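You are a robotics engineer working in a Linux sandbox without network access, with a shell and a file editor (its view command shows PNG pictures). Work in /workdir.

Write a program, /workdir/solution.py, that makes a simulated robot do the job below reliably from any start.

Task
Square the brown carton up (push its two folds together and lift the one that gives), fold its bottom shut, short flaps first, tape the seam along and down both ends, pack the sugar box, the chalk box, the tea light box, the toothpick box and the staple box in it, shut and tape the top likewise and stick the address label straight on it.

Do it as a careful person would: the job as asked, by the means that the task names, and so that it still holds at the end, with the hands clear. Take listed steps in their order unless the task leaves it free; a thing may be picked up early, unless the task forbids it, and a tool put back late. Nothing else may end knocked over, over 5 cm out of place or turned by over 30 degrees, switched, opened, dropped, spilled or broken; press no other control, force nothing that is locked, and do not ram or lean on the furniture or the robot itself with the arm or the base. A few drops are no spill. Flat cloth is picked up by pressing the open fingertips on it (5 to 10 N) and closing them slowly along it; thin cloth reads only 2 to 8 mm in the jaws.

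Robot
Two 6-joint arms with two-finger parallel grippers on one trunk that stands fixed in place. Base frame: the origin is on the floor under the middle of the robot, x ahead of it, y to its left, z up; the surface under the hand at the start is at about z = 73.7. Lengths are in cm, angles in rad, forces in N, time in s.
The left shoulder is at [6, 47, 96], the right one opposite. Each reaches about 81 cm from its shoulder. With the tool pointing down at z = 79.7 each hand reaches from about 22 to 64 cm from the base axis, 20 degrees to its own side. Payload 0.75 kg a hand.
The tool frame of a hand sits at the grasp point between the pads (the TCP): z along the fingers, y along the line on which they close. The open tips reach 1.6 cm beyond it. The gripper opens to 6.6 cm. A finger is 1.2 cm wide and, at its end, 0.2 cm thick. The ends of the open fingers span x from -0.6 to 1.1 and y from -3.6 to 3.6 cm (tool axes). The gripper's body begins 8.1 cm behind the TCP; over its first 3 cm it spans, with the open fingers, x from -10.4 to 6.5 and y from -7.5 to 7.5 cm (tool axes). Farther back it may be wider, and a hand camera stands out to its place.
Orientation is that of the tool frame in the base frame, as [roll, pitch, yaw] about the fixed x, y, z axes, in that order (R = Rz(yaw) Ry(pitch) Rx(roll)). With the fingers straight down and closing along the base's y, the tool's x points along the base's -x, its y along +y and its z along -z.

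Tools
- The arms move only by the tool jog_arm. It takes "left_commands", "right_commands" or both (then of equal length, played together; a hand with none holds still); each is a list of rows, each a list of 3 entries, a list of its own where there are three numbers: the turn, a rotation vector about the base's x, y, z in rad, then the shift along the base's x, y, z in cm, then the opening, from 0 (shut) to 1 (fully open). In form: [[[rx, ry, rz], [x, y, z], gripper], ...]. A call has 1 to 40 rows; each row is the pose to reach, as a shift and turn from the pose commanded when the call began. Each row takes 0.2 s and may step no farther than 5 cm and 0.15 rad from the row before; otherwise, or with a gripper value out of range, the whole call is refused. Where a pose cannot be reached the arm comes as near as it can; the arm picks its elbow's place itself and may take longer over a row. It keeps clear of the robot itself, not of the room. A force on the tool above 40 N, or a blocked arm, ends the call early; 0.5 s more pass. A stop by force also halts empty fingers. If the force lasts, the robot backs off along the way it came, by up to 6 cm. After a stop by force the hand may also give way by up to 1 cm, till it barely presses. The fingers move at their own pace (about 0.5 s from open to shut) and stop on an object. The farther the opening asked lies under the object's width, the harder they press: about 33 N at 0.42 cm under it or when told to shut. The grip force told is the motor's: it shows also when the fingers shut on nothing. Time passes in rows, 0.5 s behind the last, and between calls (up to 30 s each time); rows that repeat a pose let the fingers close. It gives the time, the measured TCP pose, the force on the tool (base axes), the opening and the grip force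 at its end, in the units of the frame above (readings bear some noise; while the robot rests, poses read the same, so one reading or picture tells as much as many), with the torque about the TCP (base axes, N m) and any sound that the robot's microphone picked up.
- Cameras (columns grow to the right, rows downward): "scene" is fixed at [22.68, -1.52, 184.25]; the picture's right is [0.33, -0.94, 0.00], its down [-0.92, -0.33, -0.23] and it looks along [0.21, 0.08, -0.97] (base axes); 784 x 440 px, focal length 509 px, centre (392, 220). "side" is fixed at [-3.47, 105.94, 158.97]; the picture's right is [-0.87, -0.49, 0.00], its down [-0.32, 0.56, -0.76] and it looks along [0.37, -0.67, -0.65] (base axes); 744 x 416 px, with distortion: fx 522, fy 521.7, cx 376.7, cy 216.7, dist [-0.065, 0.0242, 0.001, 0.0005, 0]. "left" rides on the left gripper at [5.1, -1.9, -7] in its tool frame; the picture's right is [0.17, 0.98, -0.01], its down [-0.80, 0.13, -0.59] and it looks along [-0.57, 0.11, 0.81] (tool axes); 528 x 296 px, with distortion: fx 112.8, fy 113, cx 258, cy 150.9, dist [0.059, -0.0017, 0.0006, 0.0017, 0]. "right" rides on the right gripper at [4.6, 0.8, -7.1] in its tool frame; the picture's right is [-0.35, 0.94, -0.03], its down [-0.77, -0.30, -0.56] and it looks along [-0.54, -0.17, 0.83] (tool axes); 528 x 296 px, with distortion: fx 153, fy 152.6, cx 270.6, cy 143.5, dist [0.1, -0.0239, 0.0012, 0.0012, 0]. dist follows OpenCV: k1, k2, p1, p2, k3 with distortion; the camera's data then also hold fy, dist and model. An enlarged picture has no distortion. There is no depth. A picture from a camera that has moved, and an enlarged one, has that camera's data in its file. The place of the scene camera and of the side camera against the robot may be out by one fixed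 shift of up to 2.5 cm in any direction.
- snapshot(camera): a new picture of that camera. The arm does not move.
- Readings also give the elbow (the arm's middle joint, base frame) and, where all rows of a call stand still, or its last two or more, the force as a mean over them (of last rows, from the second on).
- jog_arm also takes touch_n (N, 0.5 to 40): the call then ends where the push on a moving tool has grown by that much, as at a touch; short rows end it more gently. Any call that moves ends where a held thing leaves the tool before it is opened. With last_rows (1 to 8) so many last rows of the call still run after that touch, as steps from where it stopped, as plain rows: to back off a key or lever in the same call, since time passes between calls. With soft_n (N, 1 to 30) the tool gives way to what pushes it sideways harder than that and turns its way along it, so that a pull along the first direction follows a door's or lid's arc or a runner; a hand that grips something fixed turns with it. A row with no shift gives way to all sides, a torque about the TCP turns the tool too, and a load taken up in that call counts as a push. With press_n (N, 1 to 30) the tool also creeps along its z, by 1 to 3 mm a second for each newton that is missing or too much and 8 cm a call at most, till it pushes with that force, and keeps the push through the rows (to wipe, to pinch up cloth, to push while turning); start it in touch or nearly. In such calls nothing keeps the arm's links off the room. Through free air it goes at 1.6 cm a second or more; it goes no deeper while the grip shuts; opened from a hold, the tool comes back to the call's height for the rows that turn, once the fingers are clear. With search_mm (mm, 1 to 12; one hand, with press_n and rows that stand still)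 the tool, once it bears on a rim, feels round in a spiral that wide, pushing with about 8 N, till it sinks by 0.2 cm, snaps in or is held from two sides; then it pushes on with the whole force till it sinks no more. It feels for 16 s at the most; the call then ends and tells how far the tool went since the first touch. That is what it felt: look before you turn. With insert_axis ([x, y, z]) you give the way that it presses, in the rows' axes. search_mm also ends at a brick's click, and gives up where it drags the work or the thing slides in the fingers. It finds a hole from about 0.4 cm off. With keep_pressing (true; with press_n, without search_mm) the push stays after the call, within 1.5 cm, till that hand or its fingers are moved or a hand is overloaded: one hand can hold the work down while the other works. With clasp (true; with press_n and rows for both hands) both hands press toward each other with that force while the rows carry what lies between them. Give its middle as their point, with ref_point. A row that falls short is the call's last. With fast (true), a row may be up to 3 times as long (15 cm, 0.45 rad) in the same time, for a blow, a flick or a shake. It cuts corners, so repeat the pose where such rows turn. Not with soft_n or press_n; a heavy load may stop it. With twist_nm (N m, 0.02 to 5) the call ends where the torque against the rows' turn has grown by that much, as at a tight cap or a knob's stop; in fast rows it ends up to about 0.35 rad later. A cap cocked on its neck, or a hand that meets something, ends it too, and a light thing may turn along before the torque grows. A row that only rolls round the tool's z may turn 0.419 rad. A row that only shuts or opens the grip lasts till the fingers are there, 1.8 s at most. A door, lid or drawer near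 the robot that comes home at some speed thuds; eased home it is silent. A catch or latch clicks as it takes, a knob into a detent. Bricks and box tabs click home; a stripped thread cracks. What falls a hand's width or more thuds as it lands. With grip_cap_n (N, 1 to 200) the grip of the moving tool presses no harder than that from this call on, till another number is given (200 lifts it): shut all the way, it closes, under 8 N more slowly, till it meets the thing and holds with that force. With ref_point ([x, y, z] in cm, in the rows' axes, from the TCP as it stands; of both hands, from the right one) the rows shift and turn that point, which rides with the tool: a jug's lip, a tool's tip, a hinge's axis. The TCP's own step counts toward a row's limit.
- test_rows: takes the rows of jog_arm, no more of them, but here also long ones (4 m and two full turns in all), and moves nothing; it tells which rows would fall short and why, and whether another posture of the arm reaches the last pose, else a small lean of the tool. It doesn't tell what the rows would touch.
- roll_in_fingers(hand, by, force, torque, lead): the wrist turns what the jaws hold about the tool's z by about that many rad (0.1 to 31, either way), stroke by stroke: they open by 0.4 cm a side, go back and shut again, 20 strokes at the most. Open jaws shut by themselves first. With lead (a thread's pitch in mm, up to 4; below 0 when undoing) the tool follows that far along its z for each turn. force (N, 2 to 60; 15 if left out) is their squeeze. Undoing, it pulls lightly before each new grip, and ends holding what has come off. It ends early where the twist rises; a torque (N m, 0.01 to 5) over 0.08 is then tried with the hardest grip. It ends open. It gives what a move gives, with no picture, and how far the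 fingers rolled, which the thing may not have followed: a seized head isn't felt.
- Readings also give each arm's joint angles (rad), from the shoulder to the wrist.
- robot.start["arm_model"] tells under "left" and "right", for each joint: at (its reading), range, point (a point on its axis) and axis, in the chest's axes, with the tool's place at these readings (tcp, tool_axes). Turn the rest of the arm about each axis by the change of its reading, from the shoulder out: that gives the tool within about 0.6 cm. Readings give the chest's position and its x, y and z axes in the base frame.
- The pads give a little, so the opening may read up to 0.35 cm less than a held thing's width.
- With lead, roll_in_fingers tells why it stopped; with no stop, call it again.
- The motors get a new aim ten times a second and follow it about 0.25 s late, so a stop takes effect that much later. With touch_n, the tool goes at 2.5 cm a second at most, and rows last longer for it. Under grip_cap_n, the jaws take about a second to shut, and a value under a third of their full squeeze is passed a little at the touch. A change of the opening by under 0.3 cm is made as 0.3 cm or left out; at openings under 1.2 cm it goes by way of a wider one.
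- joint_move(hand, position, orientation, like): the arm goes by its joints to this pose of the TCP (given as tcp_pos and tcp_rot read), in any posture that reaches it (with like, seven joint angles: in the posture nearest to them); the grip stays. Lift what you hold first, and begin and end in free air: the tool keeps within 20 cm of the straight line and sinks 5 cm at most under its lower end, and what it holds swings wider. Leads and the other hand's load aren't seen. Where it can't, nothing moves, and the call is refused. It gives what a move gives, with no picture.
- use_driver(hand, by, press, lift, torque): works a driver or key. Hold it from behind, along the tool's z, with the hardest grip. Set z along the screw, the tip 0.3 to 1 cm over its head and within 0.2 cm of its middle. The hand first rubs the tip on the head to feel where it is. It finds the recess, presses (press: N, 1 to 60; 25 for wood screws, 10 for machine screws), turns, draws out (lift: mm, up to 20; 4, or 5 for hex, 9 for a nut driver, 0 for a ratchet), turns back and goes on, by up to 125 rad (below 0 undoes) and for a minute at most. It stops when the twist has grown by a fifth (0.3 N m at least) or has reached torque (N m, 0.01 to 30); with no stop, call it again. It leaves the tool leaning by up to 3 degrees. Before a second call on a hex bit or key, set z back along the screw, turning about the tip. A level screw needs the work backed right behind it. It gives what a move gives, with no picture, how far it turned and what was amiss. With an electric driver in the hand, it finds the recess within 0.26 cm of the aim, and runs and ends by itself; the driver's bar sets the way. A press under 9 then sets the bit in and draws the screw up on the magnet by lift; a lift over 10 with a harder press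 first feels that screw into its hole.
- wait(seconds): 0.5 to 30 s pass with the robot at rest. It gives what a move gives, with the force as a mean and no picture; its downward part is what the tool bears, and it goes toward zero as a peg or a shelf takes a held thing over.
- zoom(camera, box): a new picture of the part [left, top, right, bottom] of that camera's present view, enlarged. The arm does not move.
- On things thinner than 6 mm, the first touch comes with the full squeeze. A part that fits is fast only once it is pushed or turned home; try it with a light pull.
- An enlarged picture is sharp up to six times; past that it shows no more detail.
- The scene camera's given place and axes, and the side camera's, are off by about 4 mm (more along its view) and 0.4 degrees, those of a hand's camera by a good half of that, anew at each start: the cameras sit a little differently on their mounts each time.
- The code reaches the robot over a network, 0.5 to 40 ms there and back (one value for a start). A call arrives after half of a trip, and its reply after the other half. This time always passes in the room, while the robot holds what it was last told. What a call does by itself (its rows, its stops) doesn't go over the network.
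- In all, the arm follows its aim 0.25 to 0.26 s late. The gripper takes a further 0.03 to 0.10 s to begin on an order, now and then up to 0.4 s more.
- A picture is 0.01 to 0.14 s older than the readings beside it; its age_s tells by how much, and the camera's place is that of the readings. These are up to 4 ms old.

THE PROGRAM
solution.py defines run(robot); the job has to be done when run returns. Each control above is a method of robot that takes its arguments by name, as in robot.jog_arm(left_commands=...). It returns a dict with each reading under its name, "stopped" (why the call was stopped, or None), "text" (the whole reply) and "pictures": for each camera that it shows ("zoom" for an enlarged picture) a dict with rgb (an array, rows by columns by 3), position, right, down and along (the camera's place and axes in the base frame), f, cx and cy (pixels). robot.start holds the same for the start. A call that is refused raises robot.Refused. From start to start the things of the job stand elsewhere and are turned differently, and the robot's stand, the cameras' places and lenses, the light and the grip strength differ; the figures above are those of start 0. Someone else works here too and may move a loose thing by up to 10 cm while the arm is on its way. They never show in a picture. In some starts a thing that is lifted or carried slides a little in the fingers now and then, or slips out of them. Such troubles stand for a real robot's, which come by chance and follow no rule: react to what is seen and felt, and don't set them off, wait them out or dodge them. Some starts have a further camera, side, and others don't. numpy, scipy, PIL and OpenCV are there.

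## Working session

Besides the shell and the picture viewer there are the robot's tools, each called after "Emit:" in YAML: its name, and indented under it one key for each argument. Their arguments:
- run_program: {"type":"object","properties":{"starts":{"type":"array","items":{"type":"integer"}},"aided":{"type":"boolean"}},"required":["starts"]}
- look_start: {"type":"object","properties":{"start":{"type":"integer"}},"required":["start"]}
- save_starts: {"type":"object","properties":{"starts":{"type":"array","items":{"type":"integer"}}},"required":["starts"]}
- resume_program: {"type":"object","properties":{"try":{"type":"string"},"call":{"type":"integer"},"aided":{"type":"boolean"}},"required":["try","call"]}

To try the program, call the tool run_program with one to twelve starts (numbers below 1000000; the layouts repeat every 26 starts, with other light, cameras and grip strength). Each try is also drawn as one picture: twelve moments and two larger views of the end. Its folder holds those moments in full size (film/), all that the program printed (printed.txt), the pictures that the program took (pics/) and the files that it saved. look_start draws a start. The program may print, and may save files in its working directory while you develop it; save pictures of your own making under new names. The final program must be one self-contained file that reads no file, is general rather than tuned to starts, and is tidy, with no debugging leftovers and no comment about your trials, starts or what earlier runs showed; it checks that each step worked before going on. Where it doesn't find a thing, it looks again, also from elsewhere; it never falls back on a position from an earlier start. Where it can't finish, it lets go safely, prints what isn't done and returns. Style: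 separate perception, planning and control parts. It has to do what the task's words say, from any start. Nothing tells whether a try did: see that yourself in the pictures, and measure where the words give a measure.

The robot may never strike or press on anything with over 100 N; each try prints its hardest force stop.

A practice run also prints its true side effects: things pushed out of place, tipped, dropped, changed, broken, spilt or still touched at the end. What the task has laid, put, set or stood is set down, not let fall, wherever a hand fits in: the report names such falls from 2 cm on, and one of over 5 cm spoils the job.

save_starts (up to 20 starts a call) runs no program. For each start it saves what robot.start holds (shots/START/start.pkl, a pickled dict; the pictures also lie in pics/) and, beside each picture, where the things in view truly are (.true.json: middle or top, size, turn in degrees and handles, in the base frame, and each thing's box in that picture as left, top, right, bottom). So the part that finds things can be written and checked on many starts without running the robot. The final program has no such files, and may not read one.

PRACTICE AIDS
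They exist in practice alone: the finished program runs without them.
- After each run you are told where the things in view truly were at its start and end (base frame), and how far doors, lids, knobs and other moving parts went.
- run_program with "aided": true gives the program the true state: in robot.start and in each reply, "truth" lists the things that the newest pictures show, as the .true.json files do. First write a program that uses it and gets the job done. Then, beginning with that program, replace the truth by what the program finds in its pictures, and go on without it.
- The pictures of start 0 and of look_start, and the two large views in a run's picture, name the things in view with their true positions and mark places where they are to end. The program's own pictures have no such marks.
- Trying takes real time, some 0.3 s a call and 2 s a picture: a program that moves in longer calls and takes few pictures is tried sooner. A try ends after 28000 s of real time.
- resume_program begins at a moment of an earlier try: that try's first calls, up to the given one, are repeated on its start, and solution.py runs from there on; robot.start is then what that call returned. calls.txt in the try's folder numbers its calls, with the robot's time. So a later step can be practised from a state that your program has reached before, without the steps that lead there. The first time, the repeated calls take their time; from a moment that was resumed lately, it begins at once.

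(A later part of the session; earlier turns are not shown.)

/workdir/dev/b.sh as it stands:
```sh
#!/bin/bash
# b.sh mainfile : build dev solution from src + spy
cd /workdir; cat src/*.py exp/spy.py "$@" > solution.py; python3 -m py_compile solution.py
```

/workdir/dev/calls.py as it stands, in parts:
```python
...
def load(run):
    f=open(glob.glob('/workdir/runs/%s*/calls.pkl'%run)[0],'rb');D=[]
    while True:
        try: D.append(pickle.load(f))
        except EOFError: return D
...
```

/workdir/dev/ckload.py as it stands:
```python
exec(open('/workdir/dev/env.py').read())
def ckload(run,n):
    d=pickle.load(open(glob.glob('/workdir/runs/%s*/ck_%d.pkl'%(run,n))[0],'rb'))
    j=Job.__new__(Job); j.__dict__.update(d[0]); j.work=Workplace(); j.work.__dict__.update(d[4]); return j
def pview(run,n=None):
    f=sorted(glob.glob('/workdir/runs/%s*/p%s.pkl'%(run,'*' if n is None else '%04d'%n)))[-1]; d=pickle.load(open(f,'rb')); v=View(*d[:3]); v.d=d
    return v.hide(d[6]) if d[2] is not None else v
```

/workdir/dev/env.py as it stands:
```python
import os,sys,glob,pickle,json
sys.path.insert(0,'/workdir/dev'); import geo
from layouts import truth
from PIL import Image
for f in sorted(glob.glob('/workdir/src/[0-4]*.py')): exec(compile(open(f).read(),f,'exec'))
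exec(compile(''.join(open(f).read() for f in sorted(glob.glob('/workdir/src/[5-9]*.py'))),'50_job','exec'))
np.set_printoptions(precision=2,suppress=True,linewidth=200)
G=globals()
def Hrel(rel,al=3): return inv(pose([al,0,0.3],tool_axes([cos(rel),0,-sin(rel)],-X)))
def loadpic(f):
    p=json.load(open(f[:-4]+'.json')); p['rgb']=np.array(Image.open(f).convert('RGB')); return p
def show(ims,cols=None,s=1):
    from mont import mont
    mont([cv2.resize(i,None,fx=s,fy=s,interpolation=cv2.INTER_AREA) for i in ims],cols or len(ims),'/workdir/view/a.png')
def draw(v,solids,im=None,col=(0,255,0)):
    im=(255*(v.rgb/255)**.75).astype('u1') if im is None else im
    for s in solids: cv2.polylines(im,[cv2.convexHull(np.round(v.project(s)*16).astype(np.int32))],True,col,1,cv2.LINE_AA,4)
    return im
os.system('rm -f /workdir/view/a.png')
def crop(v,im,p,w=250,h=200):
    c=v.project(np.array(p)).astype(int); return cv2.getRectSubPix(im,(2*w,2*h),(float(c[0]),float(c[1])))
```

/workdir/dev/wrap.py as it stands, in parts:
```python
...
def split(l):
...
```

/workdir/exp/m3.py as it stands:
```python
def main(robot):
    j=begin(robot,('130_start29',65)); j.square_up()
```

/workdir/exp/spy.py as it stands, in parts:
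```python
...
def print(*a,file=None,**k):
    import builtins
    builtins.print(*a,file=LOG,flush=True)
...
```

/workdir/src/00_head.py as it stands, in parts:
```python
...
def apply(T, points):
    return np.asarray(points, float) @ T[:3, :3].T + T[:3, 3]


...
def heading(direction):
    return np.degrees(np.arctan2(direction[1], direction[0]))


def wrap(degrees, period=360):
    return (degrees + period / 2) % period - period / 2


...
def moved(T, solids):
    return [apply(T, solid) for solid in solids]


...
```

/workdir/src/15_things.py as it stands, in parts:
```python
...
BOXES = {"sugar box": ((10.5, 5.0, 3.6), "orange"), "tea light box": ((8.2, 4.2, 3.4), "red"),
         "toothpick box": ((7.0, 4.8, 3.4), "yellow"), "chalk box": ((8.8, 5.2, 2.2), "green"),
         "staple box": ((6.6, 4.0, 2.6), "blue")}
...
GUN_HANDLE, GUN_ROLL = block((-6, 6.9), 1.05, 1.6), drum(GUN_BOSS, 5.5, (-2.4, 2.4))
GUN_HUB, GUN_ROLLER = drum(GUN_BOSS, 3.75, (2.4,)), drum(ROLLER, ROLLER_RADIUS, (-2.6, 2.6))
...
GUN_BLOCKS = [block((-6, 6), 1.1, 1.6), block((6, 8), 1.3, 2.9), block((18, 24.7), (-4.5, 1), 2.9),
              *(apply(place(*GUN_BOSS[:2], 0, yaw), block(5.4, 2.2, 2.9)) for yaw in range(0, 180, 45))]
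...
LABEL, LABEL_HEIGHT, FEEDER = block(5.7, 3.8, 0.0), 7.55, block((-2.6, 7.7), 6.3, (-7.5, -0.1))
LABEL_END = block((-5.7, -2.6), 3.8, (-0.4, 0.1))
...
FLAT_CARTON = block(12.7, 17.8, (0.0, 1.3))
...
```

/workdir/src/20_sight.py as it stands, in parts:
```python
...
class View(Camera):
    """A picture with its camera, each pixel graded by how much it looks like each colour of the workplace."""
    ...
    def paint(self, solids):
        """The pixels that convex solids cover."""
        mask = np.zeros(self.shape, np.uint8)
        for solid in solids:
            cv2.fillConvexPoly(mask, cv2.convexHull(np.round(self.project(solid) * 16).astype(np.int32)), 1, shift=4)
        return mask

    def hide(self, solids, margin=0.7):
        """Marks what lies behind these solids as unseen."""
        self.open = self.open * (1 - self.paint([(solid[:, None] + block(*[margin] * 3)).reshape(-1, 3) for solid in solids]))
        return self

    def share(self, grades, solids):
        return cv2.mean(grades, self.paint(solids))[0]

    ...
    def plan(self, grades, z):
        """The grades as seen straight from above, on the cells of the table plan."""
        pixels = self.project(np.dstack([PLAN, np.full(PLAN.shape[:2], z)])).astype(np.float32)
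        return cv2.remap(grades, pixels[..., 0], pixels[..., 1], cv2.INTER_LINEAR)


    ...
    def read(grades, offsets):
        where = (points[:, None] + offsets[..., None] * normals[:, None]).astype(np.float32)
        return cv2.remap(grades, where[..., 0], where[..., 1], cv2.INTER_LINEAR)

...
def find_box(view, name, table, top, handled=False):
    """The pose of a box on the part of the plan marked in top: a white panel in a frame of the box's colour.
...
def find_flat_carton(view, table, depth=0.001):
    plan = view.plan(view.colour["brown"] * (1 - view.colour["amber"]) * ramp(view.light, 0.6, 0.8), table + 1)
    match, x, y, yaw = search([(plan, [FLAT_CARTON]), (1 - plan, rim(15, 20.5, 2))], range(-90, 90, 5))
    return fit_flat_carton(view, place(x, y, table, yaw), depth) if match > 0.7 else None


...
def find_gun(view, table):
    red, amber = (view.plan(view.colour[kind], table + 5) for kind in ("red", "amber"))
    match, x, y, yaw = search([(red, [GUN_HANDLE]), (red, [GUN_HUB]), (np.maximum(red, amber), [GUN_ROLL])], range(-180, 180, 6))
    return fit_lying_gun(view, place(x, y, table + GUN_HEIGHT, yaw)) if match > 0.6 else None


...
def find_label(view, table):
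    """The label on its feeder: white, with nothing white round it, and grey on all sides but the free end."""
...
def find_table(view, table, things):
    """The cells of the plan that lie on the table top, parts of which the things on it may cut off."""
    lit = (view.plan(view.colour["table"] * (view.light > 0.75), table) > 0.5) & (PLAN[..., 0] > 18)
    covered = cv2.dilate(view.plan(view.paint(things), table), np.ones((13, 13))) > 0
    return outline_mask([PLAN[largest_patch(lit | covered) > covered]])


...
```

```bash
cd /workdir && sed -n 176,322p src/20_sight.py
```

```text
    Each sighting is a view, the grades of a thing and of its background, and a function from the numbers to solids.
    Also returns how many cm of outline agree.
    """
    numbers, spread = np.zeros(len(spread)), np.asarray(spread, float)
    for reach in reaches:
        traces = [(trace(view, own, other, model(*numbers), reach), model) for view, own, other, model in sightings]

        def misses(trial):
            return np.concatenate([miss(model(*trial)) for miss, model in traces])

        def costs(trial):
            miss = misses(trial) / (0.3 * reach)
            return np.concatenate([np.sign(miss) * np.sqrt(np.log1p(miss ** 2)), 2 * trial / spread])

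        numbers = optimize.least_squares(costs, numbers, x_scale=spread, xtol=1e-3, ftol=1e-4).x
    return numbers, 0.5 * np.sum(np.abs(misses(numbers)) < 0.25)


def rim(x, y, width):
    """Four strips along the inside of a rectangle's edge."""
    return [block((s * x, s * (x - width)), y, 0) for s in (1, -1)] + [block(x, (s * y, s * (y - width)), 0) for s in (1, -1)]


def find_box(view, name, table, top, handled=False):
    """The pose of a box on the part of the plan marked in top: a white panel in a frame of the box's colour.

    A box that has been handled may show its plain underside instead.
    """
    (length, width, height), colour = BOXES[name]
    own, white = (view.plan(grades, table + height) * top for grades in (view.tinge[colour], view.panels(colour)))
    for panel, least in ((white, 0.42), (own, 0.7))[:1 + handled]:
        match, x, y, yaw = search([(own, rim(length / 2, width / 2, 0.5)), (panel, [block(length / 2 - 0.8, width / 2 - 0.8, 0)]),
                                   (1 - np.maximum(own, white), rim(length / 2 + 2, width / 2 + 2, 1))], range(0, 180, 10))
        if match > least:
            return fit_box(view, name, place(x, y, table + height / 2, yaw))
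    return None


def fit_box(view, name, guess):
    own = view.tinge[BOXES[name][1]]
    grades, corners = 2 * own + np.maximum(1.5 * view.panels(BOXES[name][1]), view.colour["dark"]) - 1, box_corners(name)

    def T(x, y, yaw):
        return pose(guess[:3, 3] + [x, y, 0], rz(np.radians(yaw)) @ guess[:3, :3])

    found = T(*climb(lambda *p: view.total(grades, [apply(T(*p), corners)]), [0, 0, 0], [0.6, 0.6, 6]))
    return found if view.share(own, [apply(found, corners)]) > 0.08 \
        and view.share(grades, [apply(found, corners)]) > 0.2 else None


def find_flat_carton(view, table, depth=0.001):
    plan = view.plan(view.colour["brown"] * (1 - view.colour["amber"]) * ramp(view.light, 0.6, 0.8), table + 1)
    match, x, y, yaw = search([(plan, [FLAT_CARTON]), (1 - plan, rim(15, 20.5, 2))], range(-90, 90, 5))
    return fit_flat_carton(view, place(x, y, table, yaw), depth) if match > 0.7 else None


def card_sighting(view, model):
    return view, view.colour["brown"], (1 - view.colour["brown"]) * ramp(view.light, 0.45, 0.65), model


def fit_flat_carton(view, guess, depth):
    """The flat carton's pose. Its size in the picture may tell its distance to be off by about depth."""
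    ray = unit(guess[:3, 3] - view.position)

    def T(x, y, yaw, farther):
        return pose(farther * ray) @ guess @ place(x, y, 0, yaw)

    found, agreed = align([card_sighting(view, lambda *p: moved(T(*p), FLAT_LAYERS))], [3, 3, 8, depth])
    return T(*found) if agreed > 50 else None


def fit_carton(view, guess, shape, spread=()):
    """The pose of the opened carton near a guess, and the further numbers that its shape takes. None if it isn't there."""
    rest, grades = [0] * len(spread), (2 * view.colour["brown"] - view.colour["amber"] - 1) * view.open
    solids = shape(*rest)
    x, y, yaw = climb(lambda x, y, yaw: view.total(grades, moved(guess @ place(x, y, 0, yaw), solids)), [0, 0, 0], [3, 3, 8], 1)
    rough = guess @ place(x, y, 0, yaw)
    sighting = card_sighting(view, lambda x, y, yaw, *more: moved(rough @ place(x, y, 0, yaw), shape(*more)))
    (x, y, yaw, *more), agreed = align([sighting], [2, 2, 6, *spread])
    found = rough @ place(x, y, 0, yaw)
    enough = 12 if travel_time(found, guess, 1.5, 4) < 1 else 25
    card = (view.colour["brown"] - 4 * view.colour["table"] * (1 - view.colour["brown"])) * view.open
    return (found, more) if agreed > enough and view.total(card, moved(found, shape(*more))) > 0 else None


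def fit_arm(hand, looks, flat):
    """The errors of an arm's joint zeros, base and camera mount, from its postures and views of the flat carton."""
    def errors(*p):
        return np.radians(p[:6]), pose(SHOULDER[hand]) @ nudged(*p[6:12]) @ pose(-SHOULDER[hand]), nudged(*p[12:])

    def model(q):
        def solids(*p):
            zero, base, mount = errors(*p)
            return moved(forward(hand, q)[0] @ inv(base @ forward(hand, q + zero)[0] @ mount) @ flat, FLAT_LAYERS)
        return solids

    spread = [1.5, 1.5, 1.5, 4, 2, 4] + [2] * 3 + [0.5] * 3 + [0.2] * 3 + [0.3] * 3
    found, agreed = align([card_sighting(view, model(q)) for q, view in looks], spread, (5, 3, 1.5, 0.7, 0.5))
    return errors(*found) if agreed > 45 * len(looks) else None


def find_gun(view, table):
    red, amber = (view.plan(view.colour[kind], table + 5) for kind in ("red", "amber"))
    match, x, y, yaw = search([(red, [GUN_HANDLE]), (red, [GUN_HUB]), (np.maximum(red, amber), [GUN_ROLL])], range(-180, 180, 6))
    return fit_lying_gun(view, place(x, y, table + GUN_HEIGHT, yaw)) if match > 0.6 else None


def gun_match(view):
    """A function that tells how well the picture shows the tape gun at a pose."""
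    red = 2 * view.colour["red"] + view.colour["dark"] - 1
    roll = red + 2 * view.colour["amber"]
    return lambda T: 2 * view.total(red, [apply(T, GUN_HANDLE)]) + view.total(roll, [apply(T, GUN_ROLL)])


def fit_lying_gun(view, guess):
    match, middle = gun_match(view), pose([9, 0, 0])

    def T(x, y, yaw):
        return guess @ middle @ place(x, y, 0, yaw) @ inv(middle)

    found = T(*climb(lambda *p: match(T(*p)), [0, 0, 0], [0.6, 0.6, 4]))
    return found if view.share(view.colour["red"], moved(found, [GUN_HANDLE, GUN_HUB])) > 0.6 else None


def fit_held_gun(view, tool, hold):
    """The tool's pose in the frame of the gun, which may have swung and slid in the fingers. None if it isn't seen."""
    red = (2 * view.colour["red"] - 0.7) * view.open
    tape = red + (2 * view.colour["amber"] + 0.3 * view.colour["brown"]) * view.open
    per_cm = view.focal / np.linalg.norm(tool[:3, 3] - view.position)

    def held(swing, twist, along, deeper):
        return pose(hold[:3, 3] + [0.7 * along, 0, 0.3 * deeper], rot(Y, 12 * swing) @ rot(Z, twist) @ hold[:3, :3])

    def match(*slip):
        gun = tool @ inv(held(*slip))
        plated = apply(inv(gun), view.position)[2] < 0
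        shown = 1 - plated * view.paint([apply(gun, GUN_PLATE)])
        return (view.total(red, [apply(gun, GUN_HANDLE)]) + view.total(tape * shown,
                                                                       moved(gun, [GUN_ROLL, GUN_ROLLER]))) / per_cm ** 2

    start = max(([swing, 0, 0, 0] for swing in np.arange(-3, 2.1, 0.5)), key=lambda slip: match(*slip))
    slip = climb(lambda *slip: match(*slip) - 0.5 * np.dot(slip, slip), start, [0.3, 0.5, 0.5, 0.5])
    return held(*slip) if match(*slip) > 20 else None


def find_label(view, table):
```

```bash
cd /workdir && cat > dev/margins.py <<'E'
exec(open('/workdir/dev/ckload.py').read())
import collections
M=collections.defaultdict(list); s0=search; last=[0]
def search(*a):
    r=s0(*a); last[0]=r[0]; return r
a0=align; ag=[0]
def align(*a):
    r=a0(*a); ag[0]=r[1]; return r
seen=set()
fs=[f for f in json.load(open('/workdir/dev/labviews.json'))[::-1] if int(f[-8:-4])<90]
fs=list({f.split('_start')[1].split('/')[0]:f for f in fs[::-1]}.values())
for f in fs[int(sys.argv[1])::2]:
    d=pickle.load(open(f,'rb')); v=View(*d[:3]).hide(d[6]); tr=d[3]; table=tr['label feeder']['foot_top_z'][0]; tag=f[14:-10]
    F=find_flat_carton(v,table); M['flat'].append((last[0],0 if F is not None else 99,tag)); M['flatagreed'].append((ag[0],0,tag))
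    g=find_gun(v,table); M['gun'].append((last[0],v.share(v.colour["red"], moved(g, [GUN_HANDLE, GUN_HUB])),tag))
    L=find_label(v,table); M['label'].append((last[0],abs(wrap(heading(L[:3,0])-tr['address label']['yaw']-90)),tag))
    if F is None: continue
    things=[apply(F,FLAT_CARTON)]+moved(g,GUN_BLOCKS)+moved(L,[FEEDER,LABEL_END]); top=find_table(v,table,things)
    for n in BOXES:
        b=find_box(v,n,table,top>v.plan(v.paint(things),table+BOXES[n][0][2]))
        M[n].append((last[0],99 if b is None else np.linalg.norm(b[:2,3]-tr[n]['centre'][:2]) if n in tr else -1,tag))
for k,r in M.items():
    print(k,len(r),'median %.2f'%np.median([x[0] for x in r]),['%.2f %.1f %s'%x for x in sorted(r)[:2]],'| worst2nd','%.2f %.1f %s'%max(r,key=lambda x:x[1]))
E
(OMP_NUM_THREADS=1 python3 dev/margins.py 0 > /tmp/m0.txt 2>&1 & OMP_NUM_THREADS=1 python3 dev/margins.py 1 > /tmp/m1.txt 2>&1; wait); cat /tmp/m0.txt /tmp/m1.txt
```

```text
flat 28 median 0.98 ['0.87 0.0 128_start10', '0.89 0.0 128_start19'] | worst2nd 0.97 0.0 123_start11
flatagreed 28 median 122.75 ['74.00 0.0 138_start59', '101.50 0.0 128_start17'] | worst2nd 127.50 0.0 123_start11
gun 28 median 0.95 ['0.83 0.9 140_start1003', '0.90 0.9 140_start1007'] | worst2nd 0.91 1.0 128_start19
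label 28 median 0.96 ['0.92 0.9 132_start31', '0.93 0.5 140_start1003'] | worst2nd 0.92 0.9 132_start31
sugar box 28 median 0.91 ['0.88 0.1 128_start17', '0.88 1.0 125_start24'] | worst2nd 0.92 1.8 138_start59
tea light box 28 median 0.94 ['0.87 0.5 124_start13', '0.89 1.0 123_start7'] | worst2nd 0.91 1.8 138_start59
toothpick box 28 median 0.95 ['0.92 0.3 138_start131', '0.92 0.8 125_start24'] | worst2nd 0.97 1.7 138_start59
chalk box 28 median 0.89 ['0.84 0.1 138_start38', '0.86 0.8 125_start24'] | worst2nd 0.94 1.6 138_start59
staple box 28 median 0.90 ['0.85 0.9 140_start1003', '0.85 0.9 132_start31'] | worst2nd 0.90 1.5 132_start73
flat 27 median 0.98 ['0.92 0.0 138_start36', '0.96 0.0 141_start1009'] | worst2nd 0.98 0.0 123_start4
flatagreed 27 median 124.00 ['87.50 0.0 141_start1009', '91.50 0.0 125_start23'] | worst2nd 124.00 0.0 123_start4
gun 27 median 0.95 ['0.81 0.9 141_start1009', '0.89 0.9 140_start1005'] | worst2nd 0.95 1.0 139_start49
label 27 median 0.94 ['0.90 0.2 140_start1005', '0.91 0.8 132_start60'] | worst2nd 0.96 0.9 138_start86
sugar box 27 median 0.90 ['0.85 0.1 138_start41', '0.87 0.5 132_start32'] | worst2nd 0.90 1.2 139_start29
tea light box 27 median 0.94 ['0.89 0.1 138_start41', '0.91 0.6 130_start27'] | worst2nd 0.95 1.2 139_start29
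toothpick box 27 median 0.94 ['0.87 0.2 140_start1005', '0.90 0.7 138_start36'] | worst2nd 0.92 1.3 139_start29
chalk box 27 median 0.88 ['0.83 0.6 128_start14', '0.83 0.8 130_start45'] | worst2nd 0.91 1.1 139_start29
staple box 27 median 0.89 ['0.85 0.8 130_start45', '0.86 0.9 132_start35'] | worst2nd 0.89 1.2 139_start29
```

```bash
cd /workdir && echo "def main(robot): steps(begin(robot,('141_start1012',624)),7); legs()" > exp/m3.py && dev/b.sh exp/m2.py exp/m3.py; cat dev/final.sh; cat exp/m2.py | head -70
```

```text
#!/bin/bash
cd /workdir; cat src/*.py > solution.py; python3 -m py_compile solution.py && python3 - <<'P'
import re,ast,collections
s=open('/workdir/solution.py').read(); c=collections.Counter(re.findall(r'\w+',s)); t=ast.parse(s)
names={n.name for n in ast.walk(t) if isinstance(n,(ast.FunctionDef,ast.ClassDef))}|{n.id for n in ast.walk(t) if isinstance(n,ast.Name) and isinstance(n.ctx,ast.Store)}|{a.asname or a.name for n in ast.walk(t) if isinstance(n,(ast.Import,ast.ImportFrom)) for a in n.names}|{n.attr for n in ast.walk(t) if isinstance(n,ast.Attribute) and isinstance(n.ctx,ast.Store)}
print('unused',[n for n in names if c[n]<2 and n!='run'])
for f in ast.walk(t):
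    if isinstance(f,ast.FunctionDef):
        st={n.id for n in ast.walk(f) if isinstance(n,ast.Name) and isinstance(n.ctx,ast.Store)}|{a.arg for a in f.args.args}; ld={n.id for n in ast.walk(f) if isinstance(n,ast.Name) and isinstance(n.ctx,ast.Load)}
        if st-ld-{'_','self'}: print('local',f.name,st-ld-{'_','self'})
L=s.split('\n'); print(len(L),'lines; over 140:',sum(len(l)>140 for l in L),'max',max(map(len,L)),'; 3 blank lines:',len(re.findall(r'\n\n\n\n',s)), '; short gaps:',re.findall(r'[^\n]\n\n?(?=((?:def|class) \w+))',s))
P
def steps(j,start=0):
    for n,f in list(STEPS.items())[start:]: f(j); ck(f.__name__)
    t=SPY.truth.get('address label'); keep(j.look_over_table(),'end')
    if t: log('label',apply(inv(j.carton),t['centre']),wrap(t['yaw']-SPY.truth['brown carton']['yaw'],90),t['foot_top_z'])
def main(robot): steps(begin(robot)); legs()
```

Emit:
resume_program:
  try: "141_start1012"
  call: 624
  aided: true

```text
start 1012: the program ran to its end; ended at 1526 s after 85 calls; force stops 0; side effects: none; picture: runs/142_start1012/film.png
truly, at the start (base frame, cm): brown carton middle [43.5, 6.8, 74.2], turned -85.0 degrees; sugar box middle [49.6, 48.1, 75.9], turned 167.0 degrees; brown carton inside top [39.1, 6.4, 81.9], turned -85.0 degrees; chalk box middle [64.7, 32.5, 75.2], turned -83.0 degrees; tea light box middle [49.2, 26.4, 75.8], turned -92.0 degrees; toothpick box middle [61.9, 15.2, 75.8], turned -70.0 degrees; staple box middle [39.0, 33.7, 75.4], turned -55.0 degrees; address label middle [41.2, -45.7, 81.6], turned -127.0 degrees; brown carton back bottom flap middle [36.0, -8.9, 75.2], turned to 0.0 degrees (shut 90.0, open 0.0); brown carton back wall middle [44.8, -8.2, 75.2], turned to 178.0 degrees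 (shut 90.0, open 0.0); brown carton front bottom flap middle [34.7, 6.0, 74.2], turned to 0.0 degrees (shut 90.0, open 0.0); brown carton left bottom flap middle [34.8, 9.0, 74.9], turned to 0.0 degrees (shut 90.0, open 0.0); brown carton back top flap middle [53.7, -7.4, 75.2], turned to 0.0 degrees (shut 90.0, open 0.0); brown carton left wall middle [43.3, 9.8, 74.9], turned to 2.0 degrees (shut 90.0, open 0.0); red tape gun middle [48.2, -27.3, 77.0], turned -26.0 degrees; brown carton front top flap middle [52.4, 7.5, 74.2], turned to 0.0 degrees (shut 90.0, open 0.0)
truly, at the end (base frame, cm): brown carton middle [45.7, 10.3, 79.3], turned -36.0 degrees; sugar box middle [40.1, 3.3, 76.2], turned 55.0 degrees; brown carton inside top [41.2, 4.1, 74.8], turned -36.0 degrees; chalk box middle [40.8, 3.8, 79.1], turned 55.0 degrees; tea light box middle [45.5, -1.3, 76.5], turned -131.0 degrees; toothpick box middle [33.8, 8.0, 76.5], turned -128.0 degrees; staple box middle [42.1, 5.7, 81.5], turned -123.0 degrees; address label middle [39.6, 1.6, 84.6], turned 55.0 degrees
truly, parts that move: brown carton back bottom flap turns from 90 (shut) to 0 (open) degrees: 0 at the start, -0.2 to 90.3 on the way, 90 at the end; brown carton back wall turns from 90 (shut) to 0 (open) degrees: 178 at the start, 45 to 178 on the way, 87.9 at the end; brown carton front bottom flap turns from 90 (shut) to 0 (open) degrees: 0 at the start, 0 to 90.3 on the way, 90 at the end; brown carton left bottom flap turns from 90 (shut) to 0 (open) degrees: 0 at the start, -14 to 129 on the way, 89.7 at the end; brown carton back top flap turns from 90 (shut) to 0 (open) degrees: 0 at the start, -95.6 to 90.2 on the way, 90.2 at the end; brown carton left wall turns from 90 (shut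) to 0 (open) degrees: 2 at the start, 2 to 135 on the way, 92.1 at the end; brown carton front top flap turns from 90 (shut) to 0 (open) degrees: 0 at the start, -4.8 to 90.3 on the way, 90.2 at the end; brown carton left top flap turns from 90 (shut) to 0 (open) degrees: 0 at the start, -13.3 to 126.5 on the way, 89.9 at the end
```

```bash
cd /workdir && dev/final.sh && grep -c "truth" solution.py; df -h /workdir | tail -1
```

```text
unused []
2583 lines; over 140: 0 max 135 ; 3 blank lines: 0 ; short gaps: ['def hand_points']
0
/dev/vda        252G   14G   68G  18% /
```

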